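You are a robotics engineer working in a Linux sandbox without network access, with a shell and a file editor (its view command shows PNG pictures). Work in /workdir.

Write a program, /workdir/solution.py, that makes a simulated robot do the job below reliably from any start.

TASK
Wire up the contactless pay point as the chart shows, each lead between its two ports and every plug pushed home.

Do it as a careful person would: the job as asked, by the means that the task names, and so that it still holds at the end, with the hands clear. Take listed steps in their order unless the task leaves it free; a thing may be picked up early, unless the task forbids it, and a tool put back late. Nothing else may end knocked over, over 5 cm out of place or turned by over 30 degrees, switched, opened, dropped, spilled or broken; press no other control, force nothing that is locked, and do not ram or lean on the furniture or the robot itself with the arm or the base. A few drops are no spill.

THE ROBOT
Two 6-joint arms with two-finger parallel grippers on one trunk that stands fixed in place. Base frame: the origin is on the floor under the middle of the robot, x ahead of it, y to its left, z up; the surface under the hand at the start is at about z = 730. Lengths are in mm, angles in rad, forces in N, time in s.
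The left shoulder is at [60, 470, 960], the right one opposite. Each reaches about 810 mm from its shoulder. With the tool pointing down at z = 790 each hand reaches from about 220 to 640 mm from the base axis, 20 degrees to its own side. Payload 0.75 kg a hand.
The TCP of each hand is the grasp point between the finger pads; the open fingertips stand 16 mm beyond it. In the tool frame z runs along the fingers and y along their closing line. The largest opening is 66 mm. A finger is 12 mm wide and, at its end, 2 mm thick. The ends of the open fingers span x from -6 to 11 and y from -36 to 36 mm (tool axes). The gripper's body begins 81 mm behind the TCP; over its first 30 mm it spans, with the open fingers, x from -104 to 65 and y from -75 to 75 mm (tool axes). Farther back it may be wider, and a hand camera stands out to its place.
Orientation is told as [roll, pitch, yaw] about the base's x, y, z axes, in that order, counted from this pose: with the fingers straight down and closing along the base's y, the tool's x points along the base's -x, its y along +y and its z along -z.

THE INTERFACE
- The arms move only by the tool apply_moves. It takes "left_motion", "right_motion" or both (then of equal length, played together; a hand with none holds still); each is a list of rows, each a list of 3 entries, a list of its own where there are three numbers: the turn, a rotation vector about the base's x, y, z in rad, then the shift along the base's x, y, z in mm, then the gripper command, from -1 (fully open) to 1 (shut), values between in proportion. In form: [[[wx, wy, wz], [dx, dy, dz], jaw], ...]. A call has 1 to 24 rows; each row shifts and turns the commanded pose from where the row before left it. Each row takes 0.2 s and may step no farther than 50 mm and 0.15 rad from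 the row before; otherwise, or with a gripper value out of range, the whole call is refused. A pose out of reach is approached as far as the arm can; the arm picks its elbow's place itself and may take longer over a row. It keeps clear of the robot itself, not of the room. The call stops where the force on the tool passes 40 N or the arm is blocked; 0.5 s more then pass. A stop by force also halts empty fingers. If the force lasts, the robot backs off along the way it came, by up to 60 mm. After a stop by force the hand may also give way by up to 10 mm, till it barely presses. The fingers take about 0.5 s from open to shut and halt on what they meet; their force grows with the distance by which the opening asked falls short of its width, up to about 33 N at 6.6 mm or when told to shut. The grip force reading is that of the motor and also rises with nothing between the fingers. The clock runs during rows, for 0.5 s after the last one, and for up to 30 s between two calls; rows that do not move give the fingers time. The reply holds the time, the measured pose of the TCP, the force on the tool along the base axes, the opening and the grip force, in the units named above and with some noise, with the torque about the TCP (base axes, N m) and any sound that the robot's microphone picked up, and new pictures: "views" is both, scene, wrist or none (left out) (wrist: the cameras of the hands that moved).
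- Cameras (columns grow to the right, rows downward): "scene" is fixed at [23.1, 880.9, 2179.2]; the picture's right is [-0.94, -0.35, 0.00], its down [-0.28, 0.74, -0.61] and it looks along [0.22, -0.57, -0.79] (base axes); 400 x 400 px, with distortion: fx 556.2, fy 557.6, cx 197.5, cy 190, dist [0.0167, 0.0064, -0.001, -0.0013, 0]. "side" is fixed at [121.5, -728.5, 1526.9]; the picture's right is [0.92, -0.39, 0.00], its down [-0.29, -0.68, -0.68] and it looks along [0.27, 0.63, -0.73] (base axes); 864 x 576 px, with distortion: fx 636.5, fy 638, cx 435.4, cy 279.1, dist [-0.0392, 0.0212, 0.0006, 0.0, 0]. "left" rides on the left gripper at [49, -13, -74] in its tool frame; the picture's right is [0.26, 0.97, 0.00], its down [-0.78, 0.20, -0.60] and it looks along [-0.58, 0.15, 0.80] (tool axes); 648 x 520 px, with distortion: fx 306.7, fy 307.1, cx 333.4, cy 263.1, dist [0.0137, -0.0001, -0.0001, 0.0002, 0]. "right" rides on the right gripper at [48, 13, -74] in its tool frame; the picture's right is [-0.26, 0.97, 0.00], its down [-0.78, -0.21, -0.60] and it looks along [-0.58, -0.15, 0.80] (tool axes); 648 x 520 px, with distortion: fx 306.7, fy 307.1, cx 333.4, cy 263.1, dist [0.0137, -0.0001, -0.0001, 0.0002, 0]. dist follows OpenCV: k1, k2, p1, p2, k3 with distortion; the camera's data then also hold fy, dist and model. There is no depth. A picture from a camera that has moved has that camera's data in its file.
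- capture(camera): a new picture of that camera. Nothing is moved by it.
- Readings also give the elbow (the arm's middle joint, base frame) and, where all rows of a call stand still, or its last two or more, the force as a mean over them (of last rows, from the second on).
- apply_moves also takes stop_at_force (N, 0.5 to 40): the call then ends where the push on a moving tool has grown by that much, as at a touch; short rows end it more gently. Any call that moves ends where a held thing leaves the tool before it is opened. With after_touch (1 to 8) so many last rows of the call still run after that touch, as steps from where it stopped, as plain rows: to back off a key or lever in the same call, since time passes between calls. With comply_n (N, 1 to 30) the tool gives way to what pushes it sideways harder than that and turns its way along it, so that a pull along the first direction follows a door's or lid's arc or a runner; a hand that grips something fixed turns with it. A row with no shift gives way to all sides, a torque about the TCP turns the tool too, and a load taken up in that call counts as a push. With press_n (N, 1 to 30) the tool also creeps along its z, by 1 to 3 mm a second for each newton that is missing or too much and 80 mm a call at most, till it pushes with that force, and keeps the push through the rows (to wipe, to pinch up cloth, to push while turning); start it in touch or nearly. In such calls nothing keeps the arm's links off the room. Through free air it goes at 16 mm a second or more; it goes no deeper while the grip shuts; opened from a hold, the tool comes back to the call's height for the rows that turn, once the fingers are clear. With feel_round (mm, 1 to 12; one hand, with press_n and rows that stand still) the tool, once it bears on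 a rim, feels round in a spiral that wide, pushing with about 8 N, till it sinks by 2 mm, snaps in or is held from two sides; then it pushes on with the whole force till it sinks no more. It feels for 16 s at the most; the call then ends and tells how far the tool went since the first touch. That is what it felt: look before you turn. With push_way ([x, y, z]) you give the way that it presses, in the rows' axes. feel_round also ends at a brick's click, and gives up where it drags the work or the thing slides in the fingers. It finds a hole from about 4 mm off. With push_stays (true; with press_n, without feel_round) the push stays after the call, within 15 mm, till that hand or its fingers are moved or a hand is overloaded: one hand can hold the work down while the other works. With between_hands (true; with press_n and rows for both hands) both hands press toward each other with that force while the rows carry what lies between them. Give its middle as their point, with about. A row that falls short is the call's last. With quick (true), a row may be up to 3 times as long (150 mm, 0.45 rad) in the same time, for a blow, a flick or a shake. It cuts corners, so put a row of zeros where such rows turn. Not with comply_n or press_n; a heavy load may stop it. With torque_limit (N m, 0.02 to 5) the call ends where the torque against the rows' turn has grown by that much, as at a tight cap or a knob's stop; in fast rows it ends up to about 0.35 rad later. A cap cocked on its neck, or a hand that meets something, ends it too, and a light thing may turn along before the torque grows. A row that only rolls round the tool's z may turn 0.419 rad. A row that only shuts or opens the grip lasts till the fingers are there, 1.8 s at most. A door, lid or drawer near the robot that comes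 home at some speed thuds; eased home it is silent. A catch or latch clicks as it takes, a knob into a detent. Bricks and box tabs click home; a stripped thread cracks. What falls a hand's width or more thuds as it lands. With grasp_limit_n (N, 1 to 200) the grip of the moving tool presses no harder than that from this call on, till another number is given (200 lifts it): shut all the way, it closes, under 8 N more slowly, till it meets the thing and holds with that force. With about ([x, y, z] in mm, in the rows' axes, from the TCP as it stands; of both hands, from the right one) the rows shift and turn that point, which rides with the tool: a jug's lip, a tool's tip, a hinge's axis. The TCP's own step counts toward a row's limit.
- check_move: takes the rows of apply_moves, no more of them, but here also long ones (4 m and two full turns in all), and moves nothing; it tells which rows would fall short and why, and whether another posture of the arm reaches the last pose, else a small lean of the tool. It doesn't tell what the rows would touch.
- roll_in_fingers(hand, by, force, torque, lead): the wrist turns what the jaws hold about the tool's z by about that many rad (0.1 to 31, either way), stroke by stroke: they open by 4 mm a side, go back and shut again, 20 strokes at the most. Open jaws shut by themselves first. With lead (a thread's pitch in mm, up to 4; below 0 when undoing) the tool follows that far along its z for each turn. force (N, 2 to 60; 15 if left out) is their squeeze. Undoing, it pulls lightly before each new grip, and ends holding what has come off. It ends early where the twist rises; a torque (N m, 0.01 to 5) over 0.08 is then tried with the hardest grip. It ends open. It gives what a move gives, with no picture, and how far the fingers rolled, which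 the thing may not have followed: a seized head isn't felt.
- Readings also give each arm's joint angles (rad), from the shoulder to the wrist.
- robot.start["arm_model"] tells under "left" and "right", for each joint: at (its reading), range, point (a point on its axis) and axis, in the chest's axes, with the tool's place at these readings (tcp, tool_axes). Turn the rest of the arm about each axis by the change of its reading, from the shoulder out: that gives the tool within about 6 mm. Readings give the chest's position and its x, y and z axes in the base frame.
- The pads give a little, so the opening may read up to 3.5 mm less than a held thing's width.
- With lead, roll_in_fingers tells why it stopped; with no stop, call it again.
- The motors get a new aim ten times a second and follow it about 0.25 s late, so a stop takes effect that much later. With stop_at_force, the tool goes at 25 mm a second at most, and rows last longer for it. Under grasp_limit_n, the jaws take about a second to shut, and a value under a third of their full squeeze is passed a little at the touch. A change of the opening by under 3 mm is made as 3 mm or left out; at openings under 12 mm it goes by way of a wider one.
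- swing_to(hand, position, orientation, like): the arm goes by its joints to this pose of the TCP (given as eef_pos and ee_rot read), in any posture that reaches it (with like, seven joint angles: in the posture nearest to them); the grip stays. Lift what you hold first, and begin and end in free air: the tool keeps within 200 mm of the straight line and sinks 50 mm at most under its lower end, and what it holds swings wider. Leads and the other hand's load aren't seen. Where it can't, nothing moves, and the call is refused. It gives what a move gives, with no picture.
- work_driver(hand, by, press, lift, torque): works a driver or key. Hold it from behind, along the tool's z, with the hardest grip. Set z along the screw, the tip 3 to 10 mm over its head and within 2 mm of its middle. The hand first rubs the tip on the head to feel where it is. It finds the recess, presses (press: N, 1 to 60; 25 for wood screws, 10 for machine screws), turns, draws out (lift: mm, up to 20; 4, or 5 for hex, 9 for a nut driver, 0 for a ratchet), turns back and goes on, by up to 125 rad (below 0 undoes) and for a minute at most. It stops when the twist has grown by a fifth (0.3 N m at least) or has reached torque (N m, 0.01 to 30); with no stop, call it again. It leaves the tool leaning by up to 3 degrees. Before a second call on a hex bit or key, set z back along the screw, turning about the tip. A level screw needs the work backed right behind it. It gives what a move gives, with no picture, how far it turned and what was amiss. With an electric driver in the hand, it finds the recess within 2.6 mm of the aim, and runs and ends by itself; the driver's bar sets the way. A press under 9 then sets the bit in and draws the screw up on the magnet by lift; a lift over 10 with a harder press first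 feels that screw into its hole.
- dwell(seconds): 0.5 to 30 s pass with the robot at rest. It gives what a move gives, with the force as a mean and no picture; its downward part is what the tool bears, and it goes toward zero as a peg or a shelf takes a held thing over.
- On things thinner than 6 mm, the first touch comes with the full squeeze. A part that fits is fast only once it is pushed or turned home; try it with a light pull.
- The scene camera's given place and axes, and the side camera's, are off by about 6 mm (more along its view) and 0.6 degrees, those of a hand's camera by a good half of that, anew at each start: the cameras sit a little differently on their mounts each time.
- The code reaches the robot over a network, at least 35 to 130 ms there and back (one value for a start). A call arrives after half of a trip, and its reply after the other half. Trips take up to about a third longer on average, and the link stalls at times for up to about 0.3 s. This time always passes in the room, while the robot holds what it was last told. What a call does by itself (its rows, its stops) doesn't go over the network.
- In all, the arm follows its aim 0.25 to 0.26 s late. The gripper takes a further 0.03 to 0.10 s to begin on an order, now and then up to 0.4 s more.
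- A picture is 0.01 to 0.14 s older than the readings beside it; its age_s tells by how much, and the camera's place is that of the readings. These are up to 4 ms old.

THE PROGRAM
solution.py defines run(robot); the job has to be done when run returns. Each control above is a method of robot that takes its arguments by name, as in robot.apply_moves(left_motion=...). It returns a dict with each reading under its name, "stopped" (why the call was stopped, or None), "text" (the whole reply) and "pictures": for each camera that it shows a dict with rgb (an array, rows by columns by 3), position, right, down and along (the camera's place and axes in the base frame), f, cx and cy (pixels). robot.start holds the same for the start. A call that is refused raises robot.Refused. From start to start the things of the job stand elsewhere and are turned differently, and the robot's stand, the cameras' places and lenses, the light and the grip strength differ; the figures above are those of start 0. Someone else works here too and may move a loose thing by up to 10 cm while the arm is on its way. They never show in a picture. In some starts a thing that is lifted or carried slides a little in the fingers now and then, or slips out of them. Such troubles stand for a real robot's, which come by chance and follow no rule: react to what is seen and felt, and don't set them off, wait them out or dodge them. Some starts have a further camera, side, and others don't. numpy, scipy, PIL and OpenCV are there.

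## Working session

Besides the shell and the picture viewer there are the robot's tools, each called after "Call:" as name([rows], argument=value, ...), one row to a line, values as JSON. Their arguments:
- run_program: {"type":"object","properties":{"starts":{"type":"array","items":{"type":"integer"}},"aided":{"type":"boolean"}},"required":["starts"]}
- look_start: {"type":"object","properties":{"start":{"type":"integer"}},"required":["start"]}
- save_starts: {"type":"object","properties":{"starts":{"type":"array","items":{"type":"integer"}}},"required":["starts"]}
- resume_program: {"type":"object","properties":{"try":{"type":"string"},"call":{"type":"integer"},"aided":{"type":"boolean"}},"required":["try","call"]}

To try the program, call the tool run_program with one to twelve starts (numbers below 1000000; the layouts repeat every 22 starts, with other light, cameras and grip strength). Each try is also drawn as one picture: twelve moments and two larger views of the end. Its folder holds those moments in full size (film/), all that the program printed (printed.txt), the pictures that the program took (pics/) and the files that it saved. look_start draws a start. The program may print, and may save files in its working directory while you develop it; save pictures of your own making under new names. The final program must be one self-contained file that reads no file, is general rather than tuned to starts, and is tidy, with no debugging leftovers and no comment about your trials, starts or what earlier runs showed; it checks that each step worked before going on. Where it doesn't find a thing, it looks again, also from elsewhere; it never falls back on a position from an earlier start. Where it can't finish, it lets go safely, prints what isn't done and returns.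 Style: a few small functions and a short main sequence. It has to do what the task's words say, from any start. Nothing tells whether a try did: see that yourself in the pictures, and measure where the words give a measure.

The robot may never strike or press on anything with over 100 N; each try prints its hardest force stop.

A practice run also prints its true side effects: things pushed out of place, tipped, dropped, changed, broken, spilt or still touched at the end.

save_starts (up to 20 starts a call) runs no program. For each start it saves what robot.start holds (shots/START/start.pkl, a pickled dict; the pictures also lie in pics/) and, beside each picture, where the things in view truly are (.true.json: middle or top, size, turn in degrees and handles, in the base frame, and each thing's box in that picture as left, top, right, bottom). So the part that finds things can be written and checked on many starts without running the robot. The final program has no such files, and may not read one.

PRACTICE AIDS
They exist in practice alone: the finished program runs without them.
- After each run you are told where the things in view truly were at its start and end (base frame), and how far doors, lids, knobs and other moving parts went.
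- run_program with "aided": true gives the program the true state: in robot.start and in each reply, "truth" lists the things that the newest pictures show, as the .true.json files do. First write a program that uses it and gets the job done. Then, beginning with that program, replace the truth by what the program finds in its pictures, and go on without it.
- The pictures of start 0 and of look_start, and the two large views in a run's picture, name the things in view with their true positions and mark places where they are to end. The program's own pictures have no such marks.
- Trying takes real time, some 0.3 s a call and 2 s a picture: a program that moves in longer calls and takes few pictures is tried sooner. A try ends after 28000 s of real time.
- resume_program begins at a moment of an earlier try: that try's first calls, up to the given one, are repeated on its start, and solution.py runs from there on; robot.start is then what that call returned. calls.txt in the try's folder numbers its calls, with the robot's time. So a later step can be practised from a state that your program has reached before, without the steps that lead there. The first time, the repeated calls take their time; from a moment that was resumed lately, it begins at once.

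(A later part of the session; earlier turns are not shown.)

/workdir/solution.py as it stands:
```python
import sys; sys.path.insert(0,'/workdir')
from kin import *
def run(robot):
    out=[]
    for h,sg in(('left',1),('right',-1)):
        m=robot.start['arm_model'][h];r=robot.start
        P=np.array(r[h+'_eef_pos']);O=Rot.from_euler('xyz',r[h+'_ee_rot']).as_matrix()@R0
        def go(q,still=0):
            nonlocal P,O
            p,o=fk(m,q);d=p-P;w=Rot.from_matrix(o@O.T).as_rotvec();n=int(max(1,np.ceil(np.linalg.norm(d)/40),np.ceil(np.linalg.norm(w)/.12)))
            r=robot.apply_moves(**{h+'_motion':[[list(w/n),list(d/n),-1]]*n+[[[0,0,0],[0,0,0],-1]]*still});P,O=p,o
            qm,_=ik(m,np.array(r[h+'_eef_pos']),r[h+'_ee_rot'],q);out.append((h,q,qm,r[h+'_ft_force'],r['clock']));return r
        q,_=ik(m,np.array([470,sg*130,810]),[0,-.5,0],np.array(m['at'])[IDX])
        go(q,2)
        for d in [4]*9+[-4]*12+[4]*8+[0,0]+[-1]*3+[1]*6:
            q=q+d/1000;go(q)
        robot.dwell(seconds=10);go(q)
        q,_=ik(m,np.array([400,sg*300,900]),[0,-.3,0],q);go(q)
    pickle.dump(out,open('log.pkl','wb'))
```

```bash
mkdir -p /workdir/src; cd /workdir/src; cat > a_head.py <<'E'
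"""Wire up the contactless pay point: four leads, eight plugs.

Lengths are in mm, angles in rad.  Places are told in the frame of the row of devices: its
origin is on the table under the middle of the hub's front, x into the devices, y left, z up.
"""
import cv2
import numpy as np
from PIL import Image, ImageDraw, ImageFont
from scipy.optimize import least_squares
from scipy.spatial.transform import Rotation

E
cat > b_geom.py <<'E'

# ---------------------------------------------------------------- geometry

def pose(turn=(0, 0, 0), shift=(0, 0, 0)):
    """4 x 4 pose (or a stack of them) from a rotation vector and a shift."""
    turn = np.asarray(turn, float)
    T = np.zeros(turn.shape[:-1] + (4, 4))
    T[..., :3, :3] = Rotation.from_rotvec(turn).as_matrix()
    T[..., :3, 3] = shift
    T[..., 3, 3] = 1
    return T


def placed(position, roll=0.0, pitch=0.0, yaw=0.0):
    return pose(Rotation.from_euler('xyz', [roll, pitch, yaw]).as_rotvec(), position)


def hinge(axis, point, angle):
    T = pose(axis * np.asarray(angle)[..., None])
    T[..., :3, 3] = point - (T[..., :3, :3] @ point[..., None])[..., 0]
    return T


def apply(T, points):
    return np.asarray(points, float) @ T[:3, :3].T + T[:3, 3]


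def between(A, B):
    """Turn and shift, along the fixed axes, that lead from pose A to pose B."""
    return np.r_[Rotation.from_matrix(B[:3, :3] @ A[:3, :3].T).as_rotvec(), B[:3, 3] - A[:3, 3]]


def moved(T, step):
    out = pose(step[:3]) @ T
    out[:3, 3] = T[:3, 3] + step[3:]
    return out


def shifted(T, shift):
    return pose(shift=shift) @ T


inv, norm = np.linalg.inv, np.linalg.norm
DOWN = pose([0, np.pi, 0])


class View:
    """A picture, with the pose of its camera."""

    def __init__(self, picture):
        self.rgb = picture['rgb']
        self.gray = cv2.cvtColor(self.rgb, cv2.COLOR_RGB2GRAY).astype(np.float32)
        self.f = np.array([picture['f'], picture.get('fy', picture['f'])])
        self.c = np.array([picture['cx'], picture['cy']])
        self.k = picture.get('dist', [0, 0])
        axes = np.array([picture['right'], picture['down'], picture['along']]).T
        self.read = pose(Rotation.from_matrix(axes).as_rotvec(), picture['position'])
        self.pose = self.read

    def swell(self, n):
        r = np.minimum((n * n).sum(-1, keepdims=True), 4)
        return 1 + self.k[0] * r + self.k[1] * r * r

    def pixels(self, local):
        n = local[..., :2] / np.maximum(local[..., 2:], 1e-3)
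        return n * self.swell(n) * self.f + self.c

    def project(self, points):
        return self.pixels((np.asarray(points) - self.pose[:3, 3]) @ self.pose[:3, :3])

    def sample(self, image, points, outside=0):
        """The image's values where these points (a 2D array of them) show."""
        uv = self.project(points).astype(np.float32)
        return cv2.remap(image, uv[..., 0], uv[..., 1], cv2.INTER_LINEAR, borderValue=(outside,) * 3)

E
cat > c_marks.py <<'E'

# ---------------------------------------------------------------- the devices' lettering and ports as landmarks

# device: place along the row, width, depth, height
DEVICES = {'reader dock': (334.3, 100, 128, 59.3), 'receipt printer': (194.8, 120, 160, 104.2),
           'till hub': (0, 208, 120, 65.3), 'router': (-185.2, 108, 98, 61.4),
           'battery pack': (-310.4, 84, 138, 65.4)}
# device, label, place on the device, kind of plug, label's width and height
PORTS = [('reader dock', 'DATA', 0, 'usb-c', 32.6, 8.6), ('receipt printer', 'DATA', 0, 'usb-a', 32.6, 8.6),
         ('till hub', 'READER', 75, 'usb-a', 39.8, 6.6), ('till hub', 'PRINTER', 25, 'usb-a', 39.8, 6.4),
         ('till hub', 'NETWORK', -25, 'rj45', 39.8, 5.5), ('till hub', 'POWER', -75, 'barrel', 39.8, 7.4),
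         ('router', 'LAN', 0, 'rj45', 24.8, 8.6), ('battery pack', 'OUT', 0, 'barrel', 25.8, 8.8)]
TITLES = {'receipt printer': (94, 13), 'till hub': (55, 14), 'router': (47, 14), 'battery pack': (66, 11)}
MOUTHS = {'usb-c': (9.3, 3.7), 'usb-a': (12.9, 5.4), 'rj45': (12.9, 9.4), 'barrel': (6.4, 6.4)}
PORT_Z, LABEL_Z, TOP_LABEL_X, TITLE_X = 35, 51.75, 10.9, 27.1
DOTS = 6  # per mm, in the drawings
LETTER_WIDTH = {' ': 40, 'I': 40, 'L': 87, 'T': 87, 'E': 95, 'P': 95, 'Y': 95, 'O': 111, 'W': 135}


def lettering(text, width, height):
    """Bold capitals that fill a box."""
    font, cells = ImageFont.load_default(100), []
    for before, letter in zip(' ' + text, text):
        cell = np.zeros((100, LETTER_WIDTH.get(letter, 103)), np.float32)
        if letter != ' ':
            glyph = Image.new('L', (160, 160))
            ImageDraw.Draw(glyph).text((20, 10), letter, 255, font, stroke_width=3)
            side = 1 if letter in 'AWTY' else 8
            cell[:, side:-side] = cv2.resize(np.float32(glyph.crop(glyph.getbbox())) / 255,
                                             (cell.shape[1] - 2 * side, 100))
        if before + letter in ('AT', 'TA'):
            cells[-1][:, -10:] += cell[:, :10]
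            cell = cell[:, 10:]
        cells.append(cell)
    ink = np.hstack(cells)
    used = np.flatnonzero(ink.any(0))
    return cv2.resize(ink[:, used[0]:used[-1] + 1], (round(width * DOTS), round(height * DOTS)),
                      interpolation=cv2.INTER_AREA)


def mouth(kind, on_white):
    """A port's dark mouth, in a rim that shows on a dark device."""
    w, h = MOUTHS[kind]
    y, x = np.mgrid[:round((h + 6) * DOTS), :round((w + 6) * DOTS)] / DOTS
    x, y = abs(x - x.mean()), abs(y - y.mean())
    out = np.hypot(x, y) - w / 2 if kind == 'barrel' else np.maximum(x - w / 2, y - h / 2)
    hole, rim = (np.clip((edge - out) * DOTS + 0.5, 0, 1) for edge in (0.1, 0.95))
    return np.float32(-hole if on_white else 0.6 * rim - 1.1 * hole)


class Mark:
    """A drawing that lies on a device's front or top."""

    def __init__(self, centre, on_top, ink):
        self.centre, self.ink = np.array(centre, float), ink
        down = np.array([-1, 0, 0] if on_top else [0, 0, -1])
        self.normal = np.cross(down, [0, -1, 0])
        half = np.array(ink.shape[::-1]) / DOTS / 2
        self.corners = self.centre + np.array([[-1, -1], [1, -1], [1, 1], [-1, 1]]) * half @ [[0, -1, 0], down]

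    def drawn(self, corners, size, blur):
        """The drawing as it shows between these corners of a small picture."""
        h, w = self.ink.shape
        warp = cv2.getPerspectiveTransform(np.float32([[0, 0], [w, 0], [w, h], [0, h]]) - 0.5,
                                           np.float32((corners + 0.5) * 3 - 0.5))
        fine = cv2.warpPerspective(cv2.GaussianBlur(self.ink, (0, 0), max(0.3, w / size[0] / 8)), warp,
                                   tuple(size * 3), borderMode=cv2.BORDER_REPLICATE)
        return cv2.GaussianBlur(cv2.resize(fine, tuple(size), interpolation=cv2.INTER_AREA), (0, 0), blur)

    def likeness(self, view, reach, blur):
        """Map of how well it fits round where the view expects it, and the pixel of the map's origin."""
        ray = view.pose[:3, 3] - self.centre
        if -ray @ view.pose[:3, 2] < 30 or ray @ self.normal < 0.22 * norm(ray):
            return None
        corners = view.project(self.corners)
        low = np.floor(corners.min(0)).astype(int)
        size = np.ceil(corners.max(0)).astype(int) - low + 1
        a, b = np.maximum(low - reach, 0), np.minimum(low + size + reach, view.gray.shape[::-1])
        if size.min() < 6 or size.max() > 250 or (b - a < size + 2).any():
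            return None
        mask = cv2.fillConvexPoly(np.zeros(size[::-1], np.float32), np.int32(np.round(corners - low)), 1)
        drawing = self.drawn(corners - low, size, blur)
        return correlation(view.gray[a[1]:b[1], a[0]:b[0]], drawing, mask), view.project(self.centre) + a - low


def word_marks(text, device, centre, on_top, width, height):
    ink = np.pad(lettering(text, width, height), 9) * (-1 if device == 'till hub' else 1)
    if width < 24:
        return [Mark(centre, on_top, ink)]
    part = ink.shape[1] // 2 + 9
    aside = np.array([0, (ink.shape[1] - part) / 2 / DOTS, 0])
    return [Mark(centre + aside, on_top, ink[:, :part]), Mark(centre - aside, on_top, ink[:, -part:])]


def landmarks():
    marks = []
    for device, label, offset, kind, w, h in PORTS:
        y, top = DEVICES[device][0] + offset, DEVICES[device][3]
        scale = 0.98 if device == 'till hub' else 0.92
        marks.append(Mark([0, y, PORT_Z], False, mouth(kind, device == 'till hub')))
        marks += word_marks(label, device, [0, y, LABEL_Z], False, w, h)
        marks += word_marks(label, device, [TOP_LABEL_X, y, top], True, w * scale, h)
    for device, size in TITLES.items():
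        marks += word_marks(device.upper(), device, [TITLE_X, DEVICES[device][0], DEVICES[device][3]], True, *size)
    return marks


def correlation(image, drawing, mask):
    n, image = mask.sum(), image - image.mean()
    drawing = (drawing - (drawing * mask).sum() / n) * mask
    both, total, power = (cv2.matchTemplate(a, b, cv2.TM_CCORR)
                          for a, b in ((image, drawing), (image, mask), (image * image, mask)))
    return both / np.sqrt((np.maximum(power - total ** 2 / n, 0) + 4 * n) * (drawing ** 2).sum() + 1e-9)


def summit(score, origin):
    """Place, to a fraction of a pixel, and height of a map's highest point."""
    y, x = np.unravel_index(score.argmax(), score.shape)
    if not (0 < x < score.shape[1] - 1 and 0 < y < score.shape[0] - 1):
        return origin, 0
    s = score[y - 1:y + 2, x - 1:x + 2].astype(float)
    cross = (s[2, 2] + s[0, 0] - s[0, 2] - s[2, 0]) / 4
    bend = np.array([[s[1, 2] + s[1, 0] - 2 * s[1, 1], cross], [cross, s[2, 1] + s[0, 1] - 2 * s[1, 1]]])
    if np.linalg.det(bend) <= 0:
        return origin, 0
    step = np.linalg.solve(bend, [(s[1, 2] - s[1, 0]) / 2, (s[2, 1] - s[0, 1]) / 2])
    return origin + [x, y] - np.clip(step, -1, 1), s[1, 1]


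MARKS = landmarks()


def search_pose(view, spread):
    """Move the view's pose, within about the spread, to where most marks fit. Gives their vote."""
    distance = max(norm(view.pose[[0, 2], 3] - [0, 45]), 60)
    reach = int(min(2.5 * view.f[0] * np.hypot(spread[0], max(spread[3:]) / distance), 130))
    maps = [(mark.centre, *fit) for mark in MARKS if (fit := mark.likeness(view, reach, 1.3))]
    steps, random = np.zeros((1, 6)), np.random.default_rng(0)
    for scatter, slop in ((1, 9), (0.35, 7), (0.15, 5), (0.06, 3), (0.03, 1)):
        tries = steps[random.integers(len(steps), size=6000)] + random.normal(size=(6000, 6)) * spread * scatter
        steps = np.r_[steps, tries]
        axes = pose(steps[:, :3])[:, :3, :3] @ view.pose[:3, :3]
        votes = -0.04 * ((steps / spread) ** 2).sum(1)
        for centre, score, origin in maps:
            local = ((centre - view.pose[:3, 3] - steps[:, None, 3:]) @ axes)[:, 0]
            at = np.round(view.pixels(local) - origin).astype(int)
            inside = (at >= 0).all(1) & (at < score.shape[::-1]).all(1)
            worth = cv2.dilate(2.4 * np.clip(score - 0.35, 0, 1) ** 2, np.ones((slop, slop)))
            votes[inside] += worth[at[inside, 1], at[inside, 0]]
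        steps = steps[np.argsort(-votes)[:60]]
    view.pose = moved(view.pose, steps[0])
    return votes.max()


def fit_pose(view, prior, spread):
    """Fit the view's pose to the marks that show near their places; keep those that agree with it."""
    for reach in (7, 4, 3):
        seen = [(mark.centre, *summit(*fit)) for mark in MARKS if (fit := mark.likeness(view, reach, 0.9))]
        view.points = np.array([s[0] for s in seen if s[2] > 0.65]).reshape(-1, 3)
        view.spots = np.array([s[1] for s in seen if s[2] > 0.65]).reshape(-1, 2)

        def misfit(step):
            view.pose = moved(prior, step)
            return np.r_[(view.project(view.points) - view.spots).ravel() / 0.3, step / spread]

        misfit(least_squares(misfit, between(prior, view.pose), loss='soft_l1', x_scale=spread).x)
    good = norm(view.project(view.points) - view.spots, axis=1) < 1.5
    view.points, view.spots = view.points[good], view.spots[good]

E
cat > d_arm.py <<'E'

# ---------------------------------------------------------------- the arms

JOINTS = [0, 1, 3, 4, 5, 6]
PLAY = np.array([3.5, 8, 7, 3, 3, 1]) / 1000  # about how far friction makes each joint trail its aim
# Outline of an open fingertip in the hand's frame: the tool's axes, from the middle of the fingers' ends.
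FINGERTIP = np.array([[4.3, 49.7, -10.9], [6, 33, 0], [-6, 33, 0], [-4.3, 32, -20], [-4.3, 50, -26]])
TOOL_TO_HAND = pose(shift=[3.5, 0, 16])
ERROR_SPREAD = np.repeat([0.006, 3.5, 0.025, 0.008], [3, 3, 6, 6])  # camera's turn and shift, joints' offset and sag
ROW_SPREAD = np.array([1e-3, 1e-3, 0.02, 100, 100, 2])


class Arm:
    """One arm's chain of joints, with what the pictures have told about its errors."""

    def __init__(self, side, start):
        model = start['arm_model'][side]
        chest = pose(shift=start['chest position'])
        self.side, self.sign = side, 1 if side == 'left' else -1
        self.axis = np.array(model['axis'])[JOINTS]
        self.axis /= norm(self.axis, axis=1, keepdims=True)
        self.point = apply(chest, model['point'])[JOINTS]
        self.at, self.limits = np.array(model['at'])[JOINTS], np.array(model['range'])[JOINTS].T
        self.tool = chest @ pose(Rotation.from_matrix(np.array(model['tool_axes']).T).as_rotvec(), model['tcp'])
        self.error, self.slack, self.jaw = np.zeros(18), np.zeros(6), -1.0
        self.q, self.mount_shift, self.views = self.at, None, []
        self.update(start)
        self.camera = inv(self.read) @ View(start['pictures'][side]).read
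        self.to_hand = inv(self.camera) @ TOOL_TO_HAND

    def chain(self, q):
        """The tool's pose as it reads at these joint angles, the joints' axes and points on them."""
        T, axes, points = np.eye(4), [], []
        for axis, point, turn in zip(self.axis, self.point, hinge(self.axis, self.point, q - self.at)):
            axes.append(T[:3, :3] @ axis)
            points.append(apply(T, point))
            T = T @ turn
        return T @ self.tool, np.array(axes), np.array(points)

    @staticmethod
    def true_camera(error, read, axes, points):
        """The camera's true pose in the base frame from its read pose; takes stacks too."""
        lever = np.cross(axes, read[..., None, :3, 3] - points)[..., 2] / 500
        turns = hinge(axes, points, error[6:12] + error[12:] * lever)
        T = read @ pose(error[:3], error[3:6])
        for j in reversed(range(6)):
            T = turns[..., j, :, :] @ T
        return T

    def hand(self, q):
        """The hand's true pose in the base frame, and the joints' axes and points."""
        tool, axes, points = self.chain(q)
        return self.true_camera(self.error, tool @ self.camera, axes, points) @ self.to_hand, axes, points

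    def solve(self, chain, goal, q):
        """Joint angles near q that bring the chain's end to the goal, and by how much it falls short."""
        weight = np.repeat([200, 1], 3)
        for _ in range(40):
            T, axes, points = chain(q)
            gap = between(T, goal) * weight
            if norm(gap) < 0.02:
                break
            J = np.c_[200 * axes, np.cross(axes, T[:3, 3] - points)].T
            q = np.clip(q + np.clip(np.linalg.solve(J.T @ J + 25 * np.eye(6), J.T @ gap), -0.3, 0.3), *self.limits)
        return q, norm(gap)

    def update(self, reply):
        self.read = placed(reply[self.side + '_eef_pos'], *reply[self.side + '_ee_rot']) @ DOWN
        self.q = self.solve(self.chain, self.read, np.array(reply[self.side + '_joint angles'])[JOINTS])[0]
        self.opening = reply[self.side + '_opening']

    def find_fingers(self):
        """Learn from the open fingertips, which stand still in the pictures, how the camera sits on the hand."""
        view = View.__new__(View)
        view.__dict__.update(self.views[-1].__dict__, pose=inv(TOOL_TO_HAND) @ self.camera)
        gray = np.max([v.gray for v in self.views], axis=0)
        spots = []
        for side in (1, -1):
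            outline = view.project(FINGERTIP * [1, side, 1])
            x, y = np.round(outline[1]).astype(int)
            fine = cv2.fillPoly(np.ones((244, 244), np.float32),
                                [np.int32(np.round((outline - [x, y] + 30.5) * 64 - 8))], 0, shift=4)
            drawing = cv2.GaussianBlur(cv2.resize(fine, (61, 61), interpolation=cv2.INTER_AREA), (0, 0), 1)
            window = gray[y - 75:y + 76, x - 75:x + 76]
            dark, bright = np.percentile(window, [8, 80])
            window = np.clip(window, dark + 10, 10 + (dark + bright) / 2).astype(np.float32)
            spot, fit = summit(cv2.matchTemplate(window, drawing, cv2.TM_CCOEFF_NORMED), outline[1] - 45)
            if fit < 0.93:
                return False
            spots.append(spot)
        tips = FINGERTIP[1] * [[1, 1, 1], [1, -1, 1]]
        shift = least_squares(lambda s: (view.project(tips - s) - spots).ravel(), np.zeros(3)).x
        self.to_hand = inv(shifted(view.pose, shift))
        self.mount_shift = shift @ view.pose[:3, :3]
        return True


class Rig:
    """The robot, moved and seen in the frame of the row of devices."""

    def __init__(self, robot):
        self.robot, self.reply = robot, robot.start
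        self.arms = [Arm(side, robot.start) for side in ('left', 'right')]
        self.row = np.array([0, 0, 0, 520, 0, 730.0])  # turn and shift of the row in the base frame

    def to_row(self, row=None):
        row = self.row if row is None else row
        return inv(pose(row[:3], row[3:]))

    def where(self, arm):
        return self.to_row() @ arm.hand(arm.q)[0]

    def joints(self, arm, goal, q=None):
        return arm.solve(arm.hand, inv(self.to_row()) @ goal, arm.q if q is None else q)

    def play(self, arm, rows, **options):
        self.reply = self.robot.apply_moves(**{arm.side + '_motion': rows}, **options)
        for each in self.arms:
            each.update(self.reply)
        return self.reply

    def rows(self, arm, step, speed):
        n = int(np.ceil(max(norm(step[:3]) / 0.11, norm(step[3:]) / speed, 1)))
        return [[list(step[:3] / n), list(step[3:] / n), arm.jaw]] * n

    def move(self, arm, goal, speed=35, **options):
        """One straight move of the hand, with the aim set ahead by the joints' friction."""
        before = arm.q
        turn = self.joints(arm, goal)[0] - before
        ahead = np.where(abs(turn) > 0.0012, np.sign(turn) * PLAY, arm.slack)
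        aim = before + turn + ahead - arm.slack
        rows = self.rows(arm, between(arm.read, arm.chain(aim)[0]), speed)
        for i in range(0, len(rows), 24):
            self.play(arm, rows[i:i + 24], **options)
        arm.slack = np.clip(arm.slack + aim - arm.q, -PLAY, PLAY)

    def settle(self, arm, goal, within, point=(0, 0, 0), tries=8):
        """Move until this point of the hand is within so many mm of its place."""
        for _ in range(tries):
            miss = norm(apply(self.where(arm), point) - apply(goal, point))
            if miss < within and norm(between(self.where(arm), goal)[:3]) < 0.02 * max(within, 1):
                return True
            self.move(arm, goal)
        return False

    def set_jaws(self, arm, opening, **options):
        arm.jaw = float(1 - opening / 33)
        self.play(arm, [[[0, 0, 0], [0, 0, 0], arm.jaw]] * 2, **options)

    def picture(self, arm):
        self.reply = self.robot.capture(camera=arm.side)
        if arm.side + '_eef_pos' in self.reply:
            arm.update(self.reply)
        view = View(self.reply['pictures'][arm.side])
        view.joints = arm.chain(arm.q)[1:]
        view.pose = self.to_row() @ arm.true_camera(arm.error, view.read, *view.joints)
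        return view

    def look(self, arm, spread=None):
        """A picture whose pose is fitted to the marks in it; the arm's errors are learnt anew."""
        view = self.picture(arm)
        prior = view.pose
        if spread is not None:
            search_pose(view, spread)
        fit_pose(view, prior, np.repeat([0.01, 2], 3) if spread is None else spread)
        arm.views.append(view)
        self.calibrate()
        view.pose = self.to_row() @ arm.true_camera(arm.error, view.read, *view.joints)
        return view

    def calibrate(self):
        """Fit the row's place and both arms' errors to the marks in the first and the latest pictures."""
        data = []
        for arm in self.arms:
            views = [v for v in arm.views[:8] + arm.views[8:][-25:] if len(v.points) > 1]
            data.append(views and (
                views[0], np.repeat(range(len(views)), [len(v.points) for v in views]),
                np.concatenate([v.points for v in views]), np.concatenate([v.spots for v in views]),
                np.array([v.read for v in views]), *np.array([v.joints for v in views]).swapaxes(0, 1)))

        def misfit(x):
            out = [(x[:6] - [0, 0, 0, 520, 0, 730]) / ROW_SPREAD]
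            for arm, error, seen in zip(self.arms, x[6:].reshape(2, -1), data):
                out.append(error / ERROR_SPREAD)
                if arm.mount_shift is not None:
                    out.append((error[3:6] - arm.mount_shift) / 1.0)
                if seen:
                    lens, which, points, spots, *posture = seen
                    T = (self.to_row(x[:6]) @ arm.true_camera(error, *posture))[which]
                    local = ((points - T[:, :3, 3])[:, None] @ T[:, :3, :3])[:, 0]
                    out.append((lens.pixels(local) - spots).ravel() / 0.4)
            return np.concatenate(out)

        x = least_squares(misfit, np.r_[self.row, self.arms[0].error, self.arms[1].error], loss='soft_l1',
                          x_scale=np.r_[ROW_SPREAD, ERROR_SPREAD, ERROR_SPREAD], max_nfev=15, ftol=1e-4).x
        self.row, self.arms[0].error, self.arms[1].error = x[:6], x[6:24], x[24:]


def hand_pose(position, pitch, yaw=0.0):
    """The hand with its fingers' ends at a place, leaning forward by the pitch."""
    return placed(position, 0, -pitch, yaw) @ DOWN

E
cat > e_survey.py <<'E'

# ---------------------------------------------------------------- finding the row and calibrating

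def find_row(rig, arm):
    """Try places of the row in a picture from this arm, and take the one at which most marks fit."""
    view, spread = rig.picture(arm), np.array([0.04, 0.04, 0.04, 25, 35, 10])
    guess, best = view.pose, (0, None)
    for shift in [(x, y, 0) for x in (-35, 35) for y in (-150, -50, 50, 150)]:
        view.pose = shifted(guess, shift)
        vote = search_pose(view, spread)
        best = max(best, (vote, view.pose), key=lambda b: b[0])
    if best[0] < 3:
        return False
    view.pose = best[1]
    fit_pose(view, best[1], spread)
    if len(view.points) < 8:
        return False
    rig.row[3:5] -= (view.pose - guess)[:2, 3]
    arm.views.append(view)
    rig.calibrate()
    return True


def rest_pose(rig, arm):
    return rig.to_row() @ hand_pose([340, arm.sign * 330, 960], 0.15)


def survey(rig):
    """Find the row, then look at it from several sides with each hand to learn the arms' errors."""
    wide = np.repeat([0.04, 12], 3)
    for arm in rig.arms:
        rig.move(arm, rest_pose(rig, arm))
    for arm in rig.arms[::-1]:
        for x, y, z in ((380, 110, 920), (340, 170, 900), (410, 60, 930)):
            rig.move(arm, rig.to_row() @ hand_pose([x, arm.sign * y, z], 0.6))
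            if len(rig.look(arm, wide).points) >= 6 if rig.arms[1].views else find_row(rig, arm):
                break
        else:
            raise Stuck('the devices were not found')
        inner, outer = -rig.row[4] + arm.sign * 80, -rig.row[4] + arm.sign * 290
        for place, pitch, yaw in (([-140, inner, 110], 0.55, 0), ([-90, inner, 70], 0.4, arm.sign * 0.3),
                                  ([-130, outer, 110], 0.25, -arm.sign * 0.3), ([-80, outer, 70], 0.3, arm.sign * 0.2)):
            rig.move(arm, hand_pose(place, pitch, yaw))
            rig.look(arm, wide)
        for height in (150, 200, 120):
            rig.move(arm, hand_pose([-170, (inner + outer) / 2, height], 0.0))
            rig.look(arm, wide / 2)
            if arm.find_fingers():
                break
        rig.move(arm, rest_pose(rig, arm))
    rig.calibrate()


class Stuck(Exception):
    """A step cannot be finished."""

E
cd ..; cat > dev.py <<'E'

import pickle as _pk, time as _time
_LOG=open('dev.txt','w',buffering=1) if __name__!='lib' else None
def dbg(*a):
    if _LOG: print(*[np.round(x,2).tolist() if isinstance(x,(np.ndarray,float,np.floating)) else x for x in a],file=_LOG)
_n=[0]
def keep(view,tag,**kw):
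    _n[0]+=1
    _pk.dump((dict(view.__dict__,gray=None),kw),open(f'v{_n[0]:03d}_{tag}.pkl','wb'))
def truth(rig,colour):
    return [t for t in rig.reply.get('truth',[]) if t['name']==colour+' plug']
E
cat > exp.py <<'E'
def run(robot):
    rig=Rig(robot);T0=robot.start['truth']
    t=_time.time();survey(rig);dbg('row',rig.row,_time.time()-t)
    for a in rig.arms: dbg(a.side,[len(v.points) for v in a.views],a.mount_shift,np.degrees(a.error[:3]),a.error[3:6],np.degrees(a.error[6:]))
    for ai,colour,pick,py,pitch,W in((0,'green',max,334.3,.3,14),(0,'grey',max,194.8,.5,17),(1,'red',min,-310.4,.3,12),(1,'yellow',min,-185.2,.5,15)):
        arm=rig.arms[ai]
        t=pick([t for t in T0 if t['name']==colour+' plug'],key=lambda t:t['centre'][1])
        c=apply(rig.to_row(),t['centre']);yaw=np.radians(t['yaw']+90)-rig.row[2]
        G=hand_pose([c[0],c[1],1+6*np.sin(pitch)],pitch,yaw)
        rig.move(arm,shifted(G,[-20,0,90]));keep(rig.look(arm),'hover',c=c,yaw=yaw)
        rig.set_jaws(arm,W+18)
        rig.settle(arm,shifted(G,[0,0,25]),2);keep(rig.look(arm),'near',c=c,yaw=yaw)
        ok=rig.settle(arm,G,1);dbg('at grasp',ok,between(G,rig.where(arm)),rig.reply[arm.side+'_ft_force']);keep(rig.look(arm),'open',c=c,yaw=yaw,hand=rig.where(arm))
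        rig.set_jaws(arm,0);dbg('opening',arm.opening,rig.reply[arm.side+'_grasp_force'],between(G,rig.where(arm)));keep(rig.look(arm),'shut',hand=rig.where(arm))
        H=rig.where(arm);L={14:46,17:49,12:50,15:53}[W]
        P=placed([c[0],c[1],t['size'][1]/2],0,0,yaw)@pose(shift=[L/2,0,0]);inh=inv(H)@P
        rig.move(arm,shifted(G,[-15,0,35]));keep(rig.look(arm),'lift',hand=rig.where(arm));dbg(truth(rig,colour))
        for gap in(30,12,4):
            ok=rig.settle(arm,placed([-gap,py,35])@inv(inh),.7,inh[:3,3]);v=rig.look(arm);keep(v,f'gap{gap}',hand=rig.where(arm),inh=inh);dbg(gap,ok,(rig.where(arm)@inh)[:3,3],len(v.points),truth(rig,colour))
        r=rig.play(arm,[[[0,0,0],[0,0,0],1]]*4,press_n=20,feel_round=4,push_way=[1,0,0]);dbg(r['text'],r['stopped'],(rig.where(arm)@inh)[:3,3]);keep(rig.look(arm),'in',hand=rig.where(arm));dbg(truth(rig,colour))
        rig.set_jaws(arm,W+14);rig.move(arm,shifted(rig.where(arm),[-10,0,50]));rig.set_jaws(arm,66);keep(rig.look(arm),'after');dbg(truth(rig,colour))
        if colour in('grey','yellow'): rig.move(arm,rest_pose(rig,arm))
E
cat src/*.py dev.py exp.py > solution.py
```

```text
(no output)
```

Call:
run_program(starts=[3], aided=true)

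```text
start 3: the program crashed; ended at 5 s after 4 calls; force stops 0; side effects: none; picture: runs/006_start3/film.png
truly, at the start (base frame, mm): green lead middle [365.0, 186.0, 732.0]; green plug middle [462.0, 271.0, 734.0], turned -75.0 degrees; green plug middle [492.0, 159.0, 735.0], turned -75.0 degrees; grey lead middle [325.0, 25.0, 732.0]; grey plug middle [455.0, 44.0, 735.0], turned -108.0 degrees; grey plug middle [418.0, -66.0, 735.0], turned -108.0 degrees; yellow lead middle [318.0, -204.0, 733.0]; yellow plug middle [442.0, -158.0, 736.0], turned -96.0 degrees; yellow plug middle [430.0, -273.0, 736.0], turned -96.0 degrees; red lead middle [289.0, -384.0, 733.0]; red plug middle [405.0, -325.0, 736.0], turned -89.0 degrees; red plug middle [406.0, -441.0, 736.0], turned -89.0 degrees; column middle [405.0, -585.0, 743.0], turned -90.0 degrees; bell foot middle [490.0, -625.0, 738.0], turned -90.0 degrees; sea disc middle [400.0, -665.0, 736.0], turned -90.0 degrees
truly, at the end (base frame, mm): green lead middle [365.0, 186.0, 732.0]; green plug middle [462.0, 271.0, 734.0], turned -75.0 degrees; green plug middle [492.0, 159.0, 735.0], turned -75.0 degrees; grey lead middle [325.0, 25.0, 732.0]; grey plug middle [455.0, 44.0, 735.0], turned -108.0 degrees; grey plug middle [418.0, -66.0, 735.0], turned -108.0 degrees; yellow lead middle [318.0, -204.0, 733.0]; yellow plug middle [442.0, -158.0, 736.0], turned -96.0 degrees; yellow plug middle [430.0, -273.0, 736.0], turned -96.0 degrees; red lead middle [289.0, -384.0, 733.0]; red plug middle [405.0, -325.0, 736.0], turned -89.0 degrees; red plug middle [406.0, -441.0, 736.0], turned -89.0 degrees; wiring chart middle [812.0, -96.0, 903.0], turned -91.0 degrees
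f.arms[1].error], loss='soft_l1',
        ~~~~~~~~~~~~~^^^^^^^^^^^^^^^^^^^^^^^^^^^^^^^^^^^^^^^^^^^^^^^^^^^^^^^^^^^^^^^^^^^^^^^^^^^^^^^^^
                      x_scale=np.r_[ROW_SPREAD, ERROR_SPREAD, ERROR_SPREAD], max_nfev=15, ftol=1e-4).x
                      ^^^^^^^^^^^^^^^^^^^^^^^^^^^^^^^^^^^^^^^^^^^^^^^^^^^^^^^^^^^^^^^^^^^^^^^^^^^^^^
    return func(*args, **kwargs)
    vector_fun = VectorFunction(
        fun_wrapped,
    ...<6 lines>...
        workers=workers
    )
    self._update_fun()
    ~~~~~~~~~~~~~~~~^^
    self.f = self.fun_wrapped(xp_copy(self.x))
             ~~~~~~~~~~~~~~~~^^^^^^^^^^^^^^^^^
    return np.atleast_1d(self.fun(x))
                         ~~~~~~~~^^^
    return self.f(x, *self.args, **self.kwargs)
           ~~~~~~^^^^^^^^^^^^^^^^^^^^^^^^^^^^^^
  File "solution.py", line 444, in misfit
    T = (self.to_row(x[:6]) @ arm.true_camera(error, *posture))[which]
                              ~~~~~~~~~~~~~~~^^^^^^^^^^^^^^^^^
  File "solution.py", line 299, in true_camera
    turns = hinge(axes, points, error[6:12] + error[12:] * lever)
  File "solution.py", line 30, in hinge
    T = pose(axis * np.asarray(angle)[..., None])
  File "solution.py", line 19, in pose
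    T[..., :3, :3] = Rotation.from_rotvec(turn).as_matrix()
                     ~~~~~~~~~~~~~~~~~~~~^^^^^^
  File "scipy/spatial/transform/_rotation.pyx", line 1280, in scipy.spatial.transform._rotation.Rotation.from_rotvec
ValueError: Expected `rot_vec` to have shape (3,) or (N, 3), got (1, 6, 3)
```

```bash
cd /workdir; d=$(ls -d runs/*start3 | tail -1); echo $d; grep -v -E '^(left_|right_|chest|clock|left joints|right joints)' $d/dev.txt | sed "s/'name': //g; s/'size': \[[^]]*\], //g; s/, 'foot_top_z': \[[^]]*\]//g; s/'box': \[[^]]*\]//g" | cut -c1-420
```

```text
runs/006_start3
```

```bash
cd /workdir; ls; ls runs; wc -l src/*.py dev.py exp.py; cat src/a_head.py src/b_geom.py src/c_marks.py
```

```text
__pycache__
ba0.py
dev.py
devlib.py
exp.py
kin.py
mont.py
pics
runs
shots
solution.py
src
start0
t1.py
t2.py
t3.py
t4.py
t5.py
tmp
util.py
vis.py
003_start0
004_start17
004_start2
004_start22
005_start1
006_start3
   11 src/a_head.py
   75 src/b_geom.py
  169 src/c_marks.py
  202 src/d_arm.py
   56 src/e_survey.py
   11 dev.py
   22 exp.py
  546 total
"""Wire up the contactless pay point: four leads, eight plugs.

Lengths are in mm, angles in rad.  Places are told in the frame of the row of devices: its
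origin is on the table under the middle of the hub's front, x into the devices, y left, z up.
"""
import cv2
import numpy as np
from PIL import Image, ImageDraw, ImageFont
from scipy.optimize import least_squares
from scipy.spatial.transform import Rotation


# ---------------------------------------------------------------- geometry

def pose(turn=(0, 0, 0), shift=(0, 0, 0)):
    """4 x 4 pose (or a stack of them) from a rotation vector and a shift."""
    turn = np.asarray(turn, float)
    T = np.zeros(turn.shape[:-1] + (4, 4))
    T[..., :3, :3] = Rotation.from_rotvec(turn).as_matrix()
    T[..., :3, 3] = shift
    T[..., 3, 3] = 1
    return T


def placed(position, roll=0.0, pitch=0.0, yaw=0.0):
    return pose(Rotation.from_euler('xyz', [roll, pitch, yaw]).as_rotvec(), position)


def hinge(axis, point, angle):
    T = pose(axis * np.asarray(angle)[..., None])
    T[..., :3, 3] = point - (T[..., :3, :3] @ point[..., None])[..., 0]
    return T


def apply(T, points):
    return np.asarray(points, float) @ T[:3, :3].T + T[:3, 3]


def between(A, B):
    """Turn and shift, along the fixed axes, that lead from pose A to pose B."""
    return np.r_[Rotation.from_matrix(B[:3, :3] @ A[:3, :3].T).as_rotvec(), B[:3, 3] - A[:3, 3]]


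def moved(T, step):
    out = pose(step[:3]) @ T
    out[:3, 3] = T[:3, 3] + step[3:]
    return out


def shifted(T, shift):
    return pose(shift=shift) @ T


inv, norm = np.linalg.inv, np.linalg.norm
DOWN = pose([0, np.pi, 0])


class View:
    """A picture, with the pose of its camera."""

    def __init__(self, picture):
        self.rgb = picture['rgb']
        self.gray = cv2.cvtColor(self.rgb, cv2.COLOR_RGB2GRAY).astype(np.float32)
        self.f = np.array([picture['f'], picture.get('fy', picture['f'])])
        self.c = np.array([picture['cx'], picture['cy']])
        self.k = picture.get('dist', [0, 0])
        axes = np.array([picture['right'], picture['down'], picture['along']]).T
        self.read = pose(Rotation.from_matrix(axes).as_rotvec(), picture['position'])
        self.pose = self.read

    def swell(self, n):
        r = np.minimum((n * n).sum(-1, keepdims=True), 4)
        return 1 + self.k[0] * r + self.k[1] * r * r

    def pixels(self, local):
        n = local[..., :2] / np.maximum(local[..., 2:], 1e-3)
        return n * self.swell(n) * self.f + self.c

    def project(self, points):
        return self.pixels((np.asarray(points) - self.pose[:3, 3]) @ self.pose[:3, :3])

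    def sample(self, image, points, outside=0):
        """The image's values where these points (a 2D array of them) show."""
        uv = self.project(points).astype(np.float32)
        return cv2.remap(image, uv[..., 0], uv[..., 1], cv2.INTER_LINEAR, borderValue=(outside,) * 3)


# ---------------------------------------------------------------- the devices' lettering and ports as landmarks

# device: place along the row, width, depth, height
DEVICES = {'reader dock': (334.3, 100, 128, 59.3), 'receipt printer': (194.8, 120, 160, 104.2),
           'till hub': (0, 208, 120, 65.3), 'router': (-185.2, 108, 98, 61.4),
           'battery pack': (-310.4, 84, 138, 65.4)}
# device, label, place on the device, kind of plug, label's width and height
PORTS = [('reader dock', 'DATA', 0, 'usb-c', 32.6, 8.6), ('receipt printer', 'DATA', 0, 'usb-a', 32.6, 8.6),
         ('till hub', 'READER', 75, 'usb-a', 39.8, 6.6), ('till hub', 'PRINTER', 25, 'usb-a', 39.8, 6.4),
         ('till hub', 'NETWORK', -25, 'rj45', 39.8, 5.5), ('till hub', 'POWER', -75, 'barrel', 39.8, 7.4),
         ('router', 'LAN', 0, 'rj45', 24.8, 8.6), ('battery pack', 'OUT', 0, 'barrel', 25.8, 8.8)]
TITLES = {'receipt printer': (94, 13), 'till hub': (55, 14), 'router': (47, 14), 'battery pack': (66, 11)}
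MOUTHS = {'usb-c': (9.3, 3.7), 'usb-a': (12.9, 5.4), 'rj45': (12.9, 9.4), 'barrel': (6.4, 6.4)}
PORT_Z, LABEL_Z, TOP_LABEL_X, TITLE_X = 35, 51.75, 10.9, 27.1
DOTS = 6  # per mm, in the drawings
LETTER_WIDTH = {' ': 40, 'I': 40, 'L': 87, 'T': 87, 'E': 95, 'P': 95, 'Y': 95, 'O': 111, 'W': 135}


def lettering(text, width, height):
    """Bold capitals that fill a box."""
    font, cells = ImageFont.load_default(100), []
    for before, letter in zip(' ' + text, text):
        cell = np.zeros((100, LETTER_WIDTH.get(letter, 103)), np.float32)
        if letter != ' ':
            glyph = Image.new('L', (160, 160))
            ImageDraw.Draw(glyph).text((20, 10), letter, 255, font, stroke_width=3)
            side = 1 if letter in 'AWTY' else 8
            cell[:, side:-side] = cv2.resize(np.float32(glyph.crop(glyph.getbbox())) / 255,
                                             (cell.shape[1] - 2 * side, 100))
        if before + letter in ('AT', 'TA'):
            cells[-1][:, -10:] += cell[:, :10]
            cell = cell[:, 10:]
        cells.append(cell)
    ink = np.hstack(cells)
    used = np.flatnonzero(ink.any(0))
    return cv2.resize(ink[:, used[0]:used[-1] + 1], (round(width * DOTS), round(height * DOTS)),
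                      interpolation=cv2.INTER_AREA)


def mouth(kind, on_white):
    """A port's dark mouth, in a rim that shows on a dark device."""
    w, h = MOUTHS[kind]
    y, x = np.mgrid[:round((h + 6) * DOTS), :round((w + 6) * DOTS)] / DOTS
    x, y = abs(x - x.mean()), abs(y - y.mean())
    out = np.hypot(x, y) - w / 2 if kind == 'barrel' else np.maximum(x - w / 2, y - h / 2)
    hole, rim = (np.clip((edge - out) * DOTS + 0.5, 0, 1) for edge in (0.1, 0.95))
    return np.float32(-hole if on_white else 0.6 * rim - 1.1 * hole)


class Mark:
    """A drawing that lies on a device's front or top."""

    def __init__(self, centre, on_top, ink):
        self.centre, self.ink = np.array(centre, float), ink
        down = np.array([-1, 0, 0] if on_top else [0, 0, -1])
        self.normal = np.cross(down, [0, -1, 0])
        half = np.array(ink.shape[::-1]) / DOTS / 2
        self.corners = self.centre + np.array([[-1, -1], [1, -1], [1, 1], [-1, 1]]) * half @ [[0, -1, 0], down]

    def drawn(self, corners, size, blur):
        """The drawing as it shows between these corners of a small picture."""
        h, w = self.ink.shape
        warp = cv2.getPerspectiveTransform(np.float32([[0, 0], [w, 0], [w, h], [0, h]]) - 0.5,
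                                           np.float32((corners + 0.5) * 3 - 0.5))
        fine = cv2.warpPerspective(cv2.GaussianBlur(self.ink, (0, 0), max(0.3, w / size[0] / 8)), warp,
                                   tuple(size * 3), borderMode=cv2.BORDER_REPLICATE)
        return cv2.GaussianBlur(cv2.resize(fine, tuple(size), interpolation=cv2.INTER_AREA), (0, 0), blur)

    def likeness(self, view, reach, blur):
        """Map of how well it fits round where the view expects it, and the pixel of the map's origin."""
        ray = view.pose[:3, 3] - self.centre
        if -ray @ view.pose[:3, 2] < 30 or ray @ self.normal < 0.22 * norm(ray):
            return None
        corners = view.project(self.corners)
        low = np.floor(corners.min(0)).astype(int)
        size = np.ceil(corners.max(0)).astype(int) - low + 1
        a, b = np.maximum(low - reach, 0), np.minimum(low + size + reach, view.gray.shape[::-1])
        if size.min() < 6 or size.max() > 250 or (b - a < size + 2).any():
            return None
        mask = cv2.fillConvexPoly(np.zeros(size[::-1], np.float32), np.int32(np.round(corners - low)), 1)
        drawing = self.drawn(corners - low, size, blur)
        return correlation(view.gray[a[1]:b[1], a[0]:b[0]], drawing, mask), view.project(self.centre) + a - low


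def word_marks(text, device, centre, on_top, width, height):
    ink = np.pad(lettering(text, width, height), 9) * (-1 if device == 'till hub' else 1)
    if width < 24:
        return [Mark(centre, on_top, ink)]
    part = ink.shape[1] // 2 + 9
    aside = np.array([0, (ink.shape[1] - part) / 2 / DOTS, 0])
    return [Mark(centre + aside, on_top, ink[:, :part]), Mark(centre - aside, on_top, ink[:, -part:])]


def landmarks():
    marks = []
    for device, label, offset, kind, w, h in PORTS:
        y, top = DEVICES[device][0] + offset, DEVICES[device][3]
        scale = 0.98 if device == 'till hub' else 0.92
        marks.append(Mark([0, y, PORT_Z], False, mouth(kind, device == 'till hub')))
        marks += word_marks(label, device, [0, y, LABEL_Z], False, w, h)
        marks += word_marks(label, device, [TOP_LABEL_X, y, top], True, w * scale, h)
    for device, size in TITLES.items():
        marks += word_marks(device.upper(), device, [TITLE_X, DEVICES[device][0], DEVICES[device][3]], True, *size)
    return marks


def correlation(image, drawing, mask):
    n, image = mask.sum(), image - image.mean()
    drawing = (drawing - (drawing * mask).sum() / n) * mask
    both, total, power = (cv2.matchTemplate(a, b, cv2.TM_CCORR)
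                          for a, b in ((image, drawing), (image, mask), (image * image, mask)))
    return both / np.sqrt((np.maximum(power - total ** 2 / n, 0) + 4 * n) * (drawing ** 2).sum() + 1e-9)


def summit(score, origin):
    """Place, to a fraction of a pixel, and height of a map's highest point."""
    y, x = np.unravel_index(score.argmax(), score.shape)
    if not (0 < x < score.shape[1] - 1 and 0 < y < score.shape[0] - 1):
        return origin, 0
    s = score[y - 1:y + 2, x - 1:x + 2].astype(float)
    cross = (s[2, 2] + s[0, 0] - s[0, 2] - s[2, 0]) / 4
    bend = np.array([[s[1, 2] + s[1, 0] - 2 * s[1, 1], cross], [cross, s[2, 1] + s[0, 1] - 2 * s[1, 1]]])
    if np.linalg.det(bend) <= 0:
        return origin, 0
    step = np.linalg.solve(bend, [(s[1, 2] - s[1, 0]) / 2, (s[2, 1] - s[0, 1]) / 2])
    return origin + [x, y] - np.clip(step, -1, 1), s[1, 1]


MARKS = landmarks()


def search_pose(view, spread):
    """Move the view's pose, within about the spread, to where most marks fit. Gives their vote."""
    distance = max(norm(view.pose[[0, 2], 3] - [0, 45]), 60)
    reach = int(min(2.5 * view.f[0] * np.hypot(spread[0], max(spread[3:]) / distance), 130))
    maps = [(mark.centre, *fit) for mark in MARKS if (fit := mark.likeness(view, reach, 1.3))]
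    steps, random = np.zeros((1, 6)), np.random.default_rng(0)
    for scatter, slop in ((1, 9), (0.35, 7), (0.15, 5), (0.06, 3), (0.03, 1)):
        tries = steps[random.integers(len(steps), size=6000)] + random.normal(size=(6000, 6)) * spread * scatter
        steps = np.r_[steps, tries]
        axes = pose(steps[:, :3])[:, :3, :3] @ view.pose[:3, :3]
        votes = -0.04 * ((steps / spread) ** 2).sum(1)
        for centre, score, origin in maps:
            local = ((centre - view.pose[:3, 3] - steps[:, None, 3:]) @ axes)[:, 0]
            at = np.round(view.pixels(local) - origin).astype(int)
            inside = (at >= 0).all(1) & (at < score.shape[::-1]).all(1)
            worth = cv2.dilate(2.4 * np.clip(score - 0.35, 0, 1) ** 2, np.ones((slop, slop)))
            votes[inside] += worth[at[inside, 1], at[inside, 0]]
        steps = steps[np.argsort(-votes)[:60]]
    view.pose = moved(view.pose, steps[0])
    return votes.max()


def fit_pose(view, prior, spread):
    """Fit the view's pose to the marks that show near their places; keep those that agree with it."""
    for reach in (7, 4, 3):
        seen = [(mark.centre, *summit(*fit)) for mark in MARKS if (fit := mark.likeness(view, reach, 0.9))]
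        view.points = np.array([s[0] for s in seen if s[2] > 0.65]).reshape(-1, 3)
        view.spots = np.array([s[1] for s in seen if s[2] > 0.65]).reshape(-1, 2)

        def misfit(step):
            view.pose = moved(prior, step)
            return np.r_[(view.project(view.points) - view.spots).ravel() / 0.3, step / spread]

        misfit(least_squares(misfit, between(prior, view.pose), loss='soft_l1', x_scale=spread).x)
    good = norm(view.project(view.points) - view.spots, axis=1) < 1.5
    view.points, view.spots = view.points[good], view.spots[good]
```

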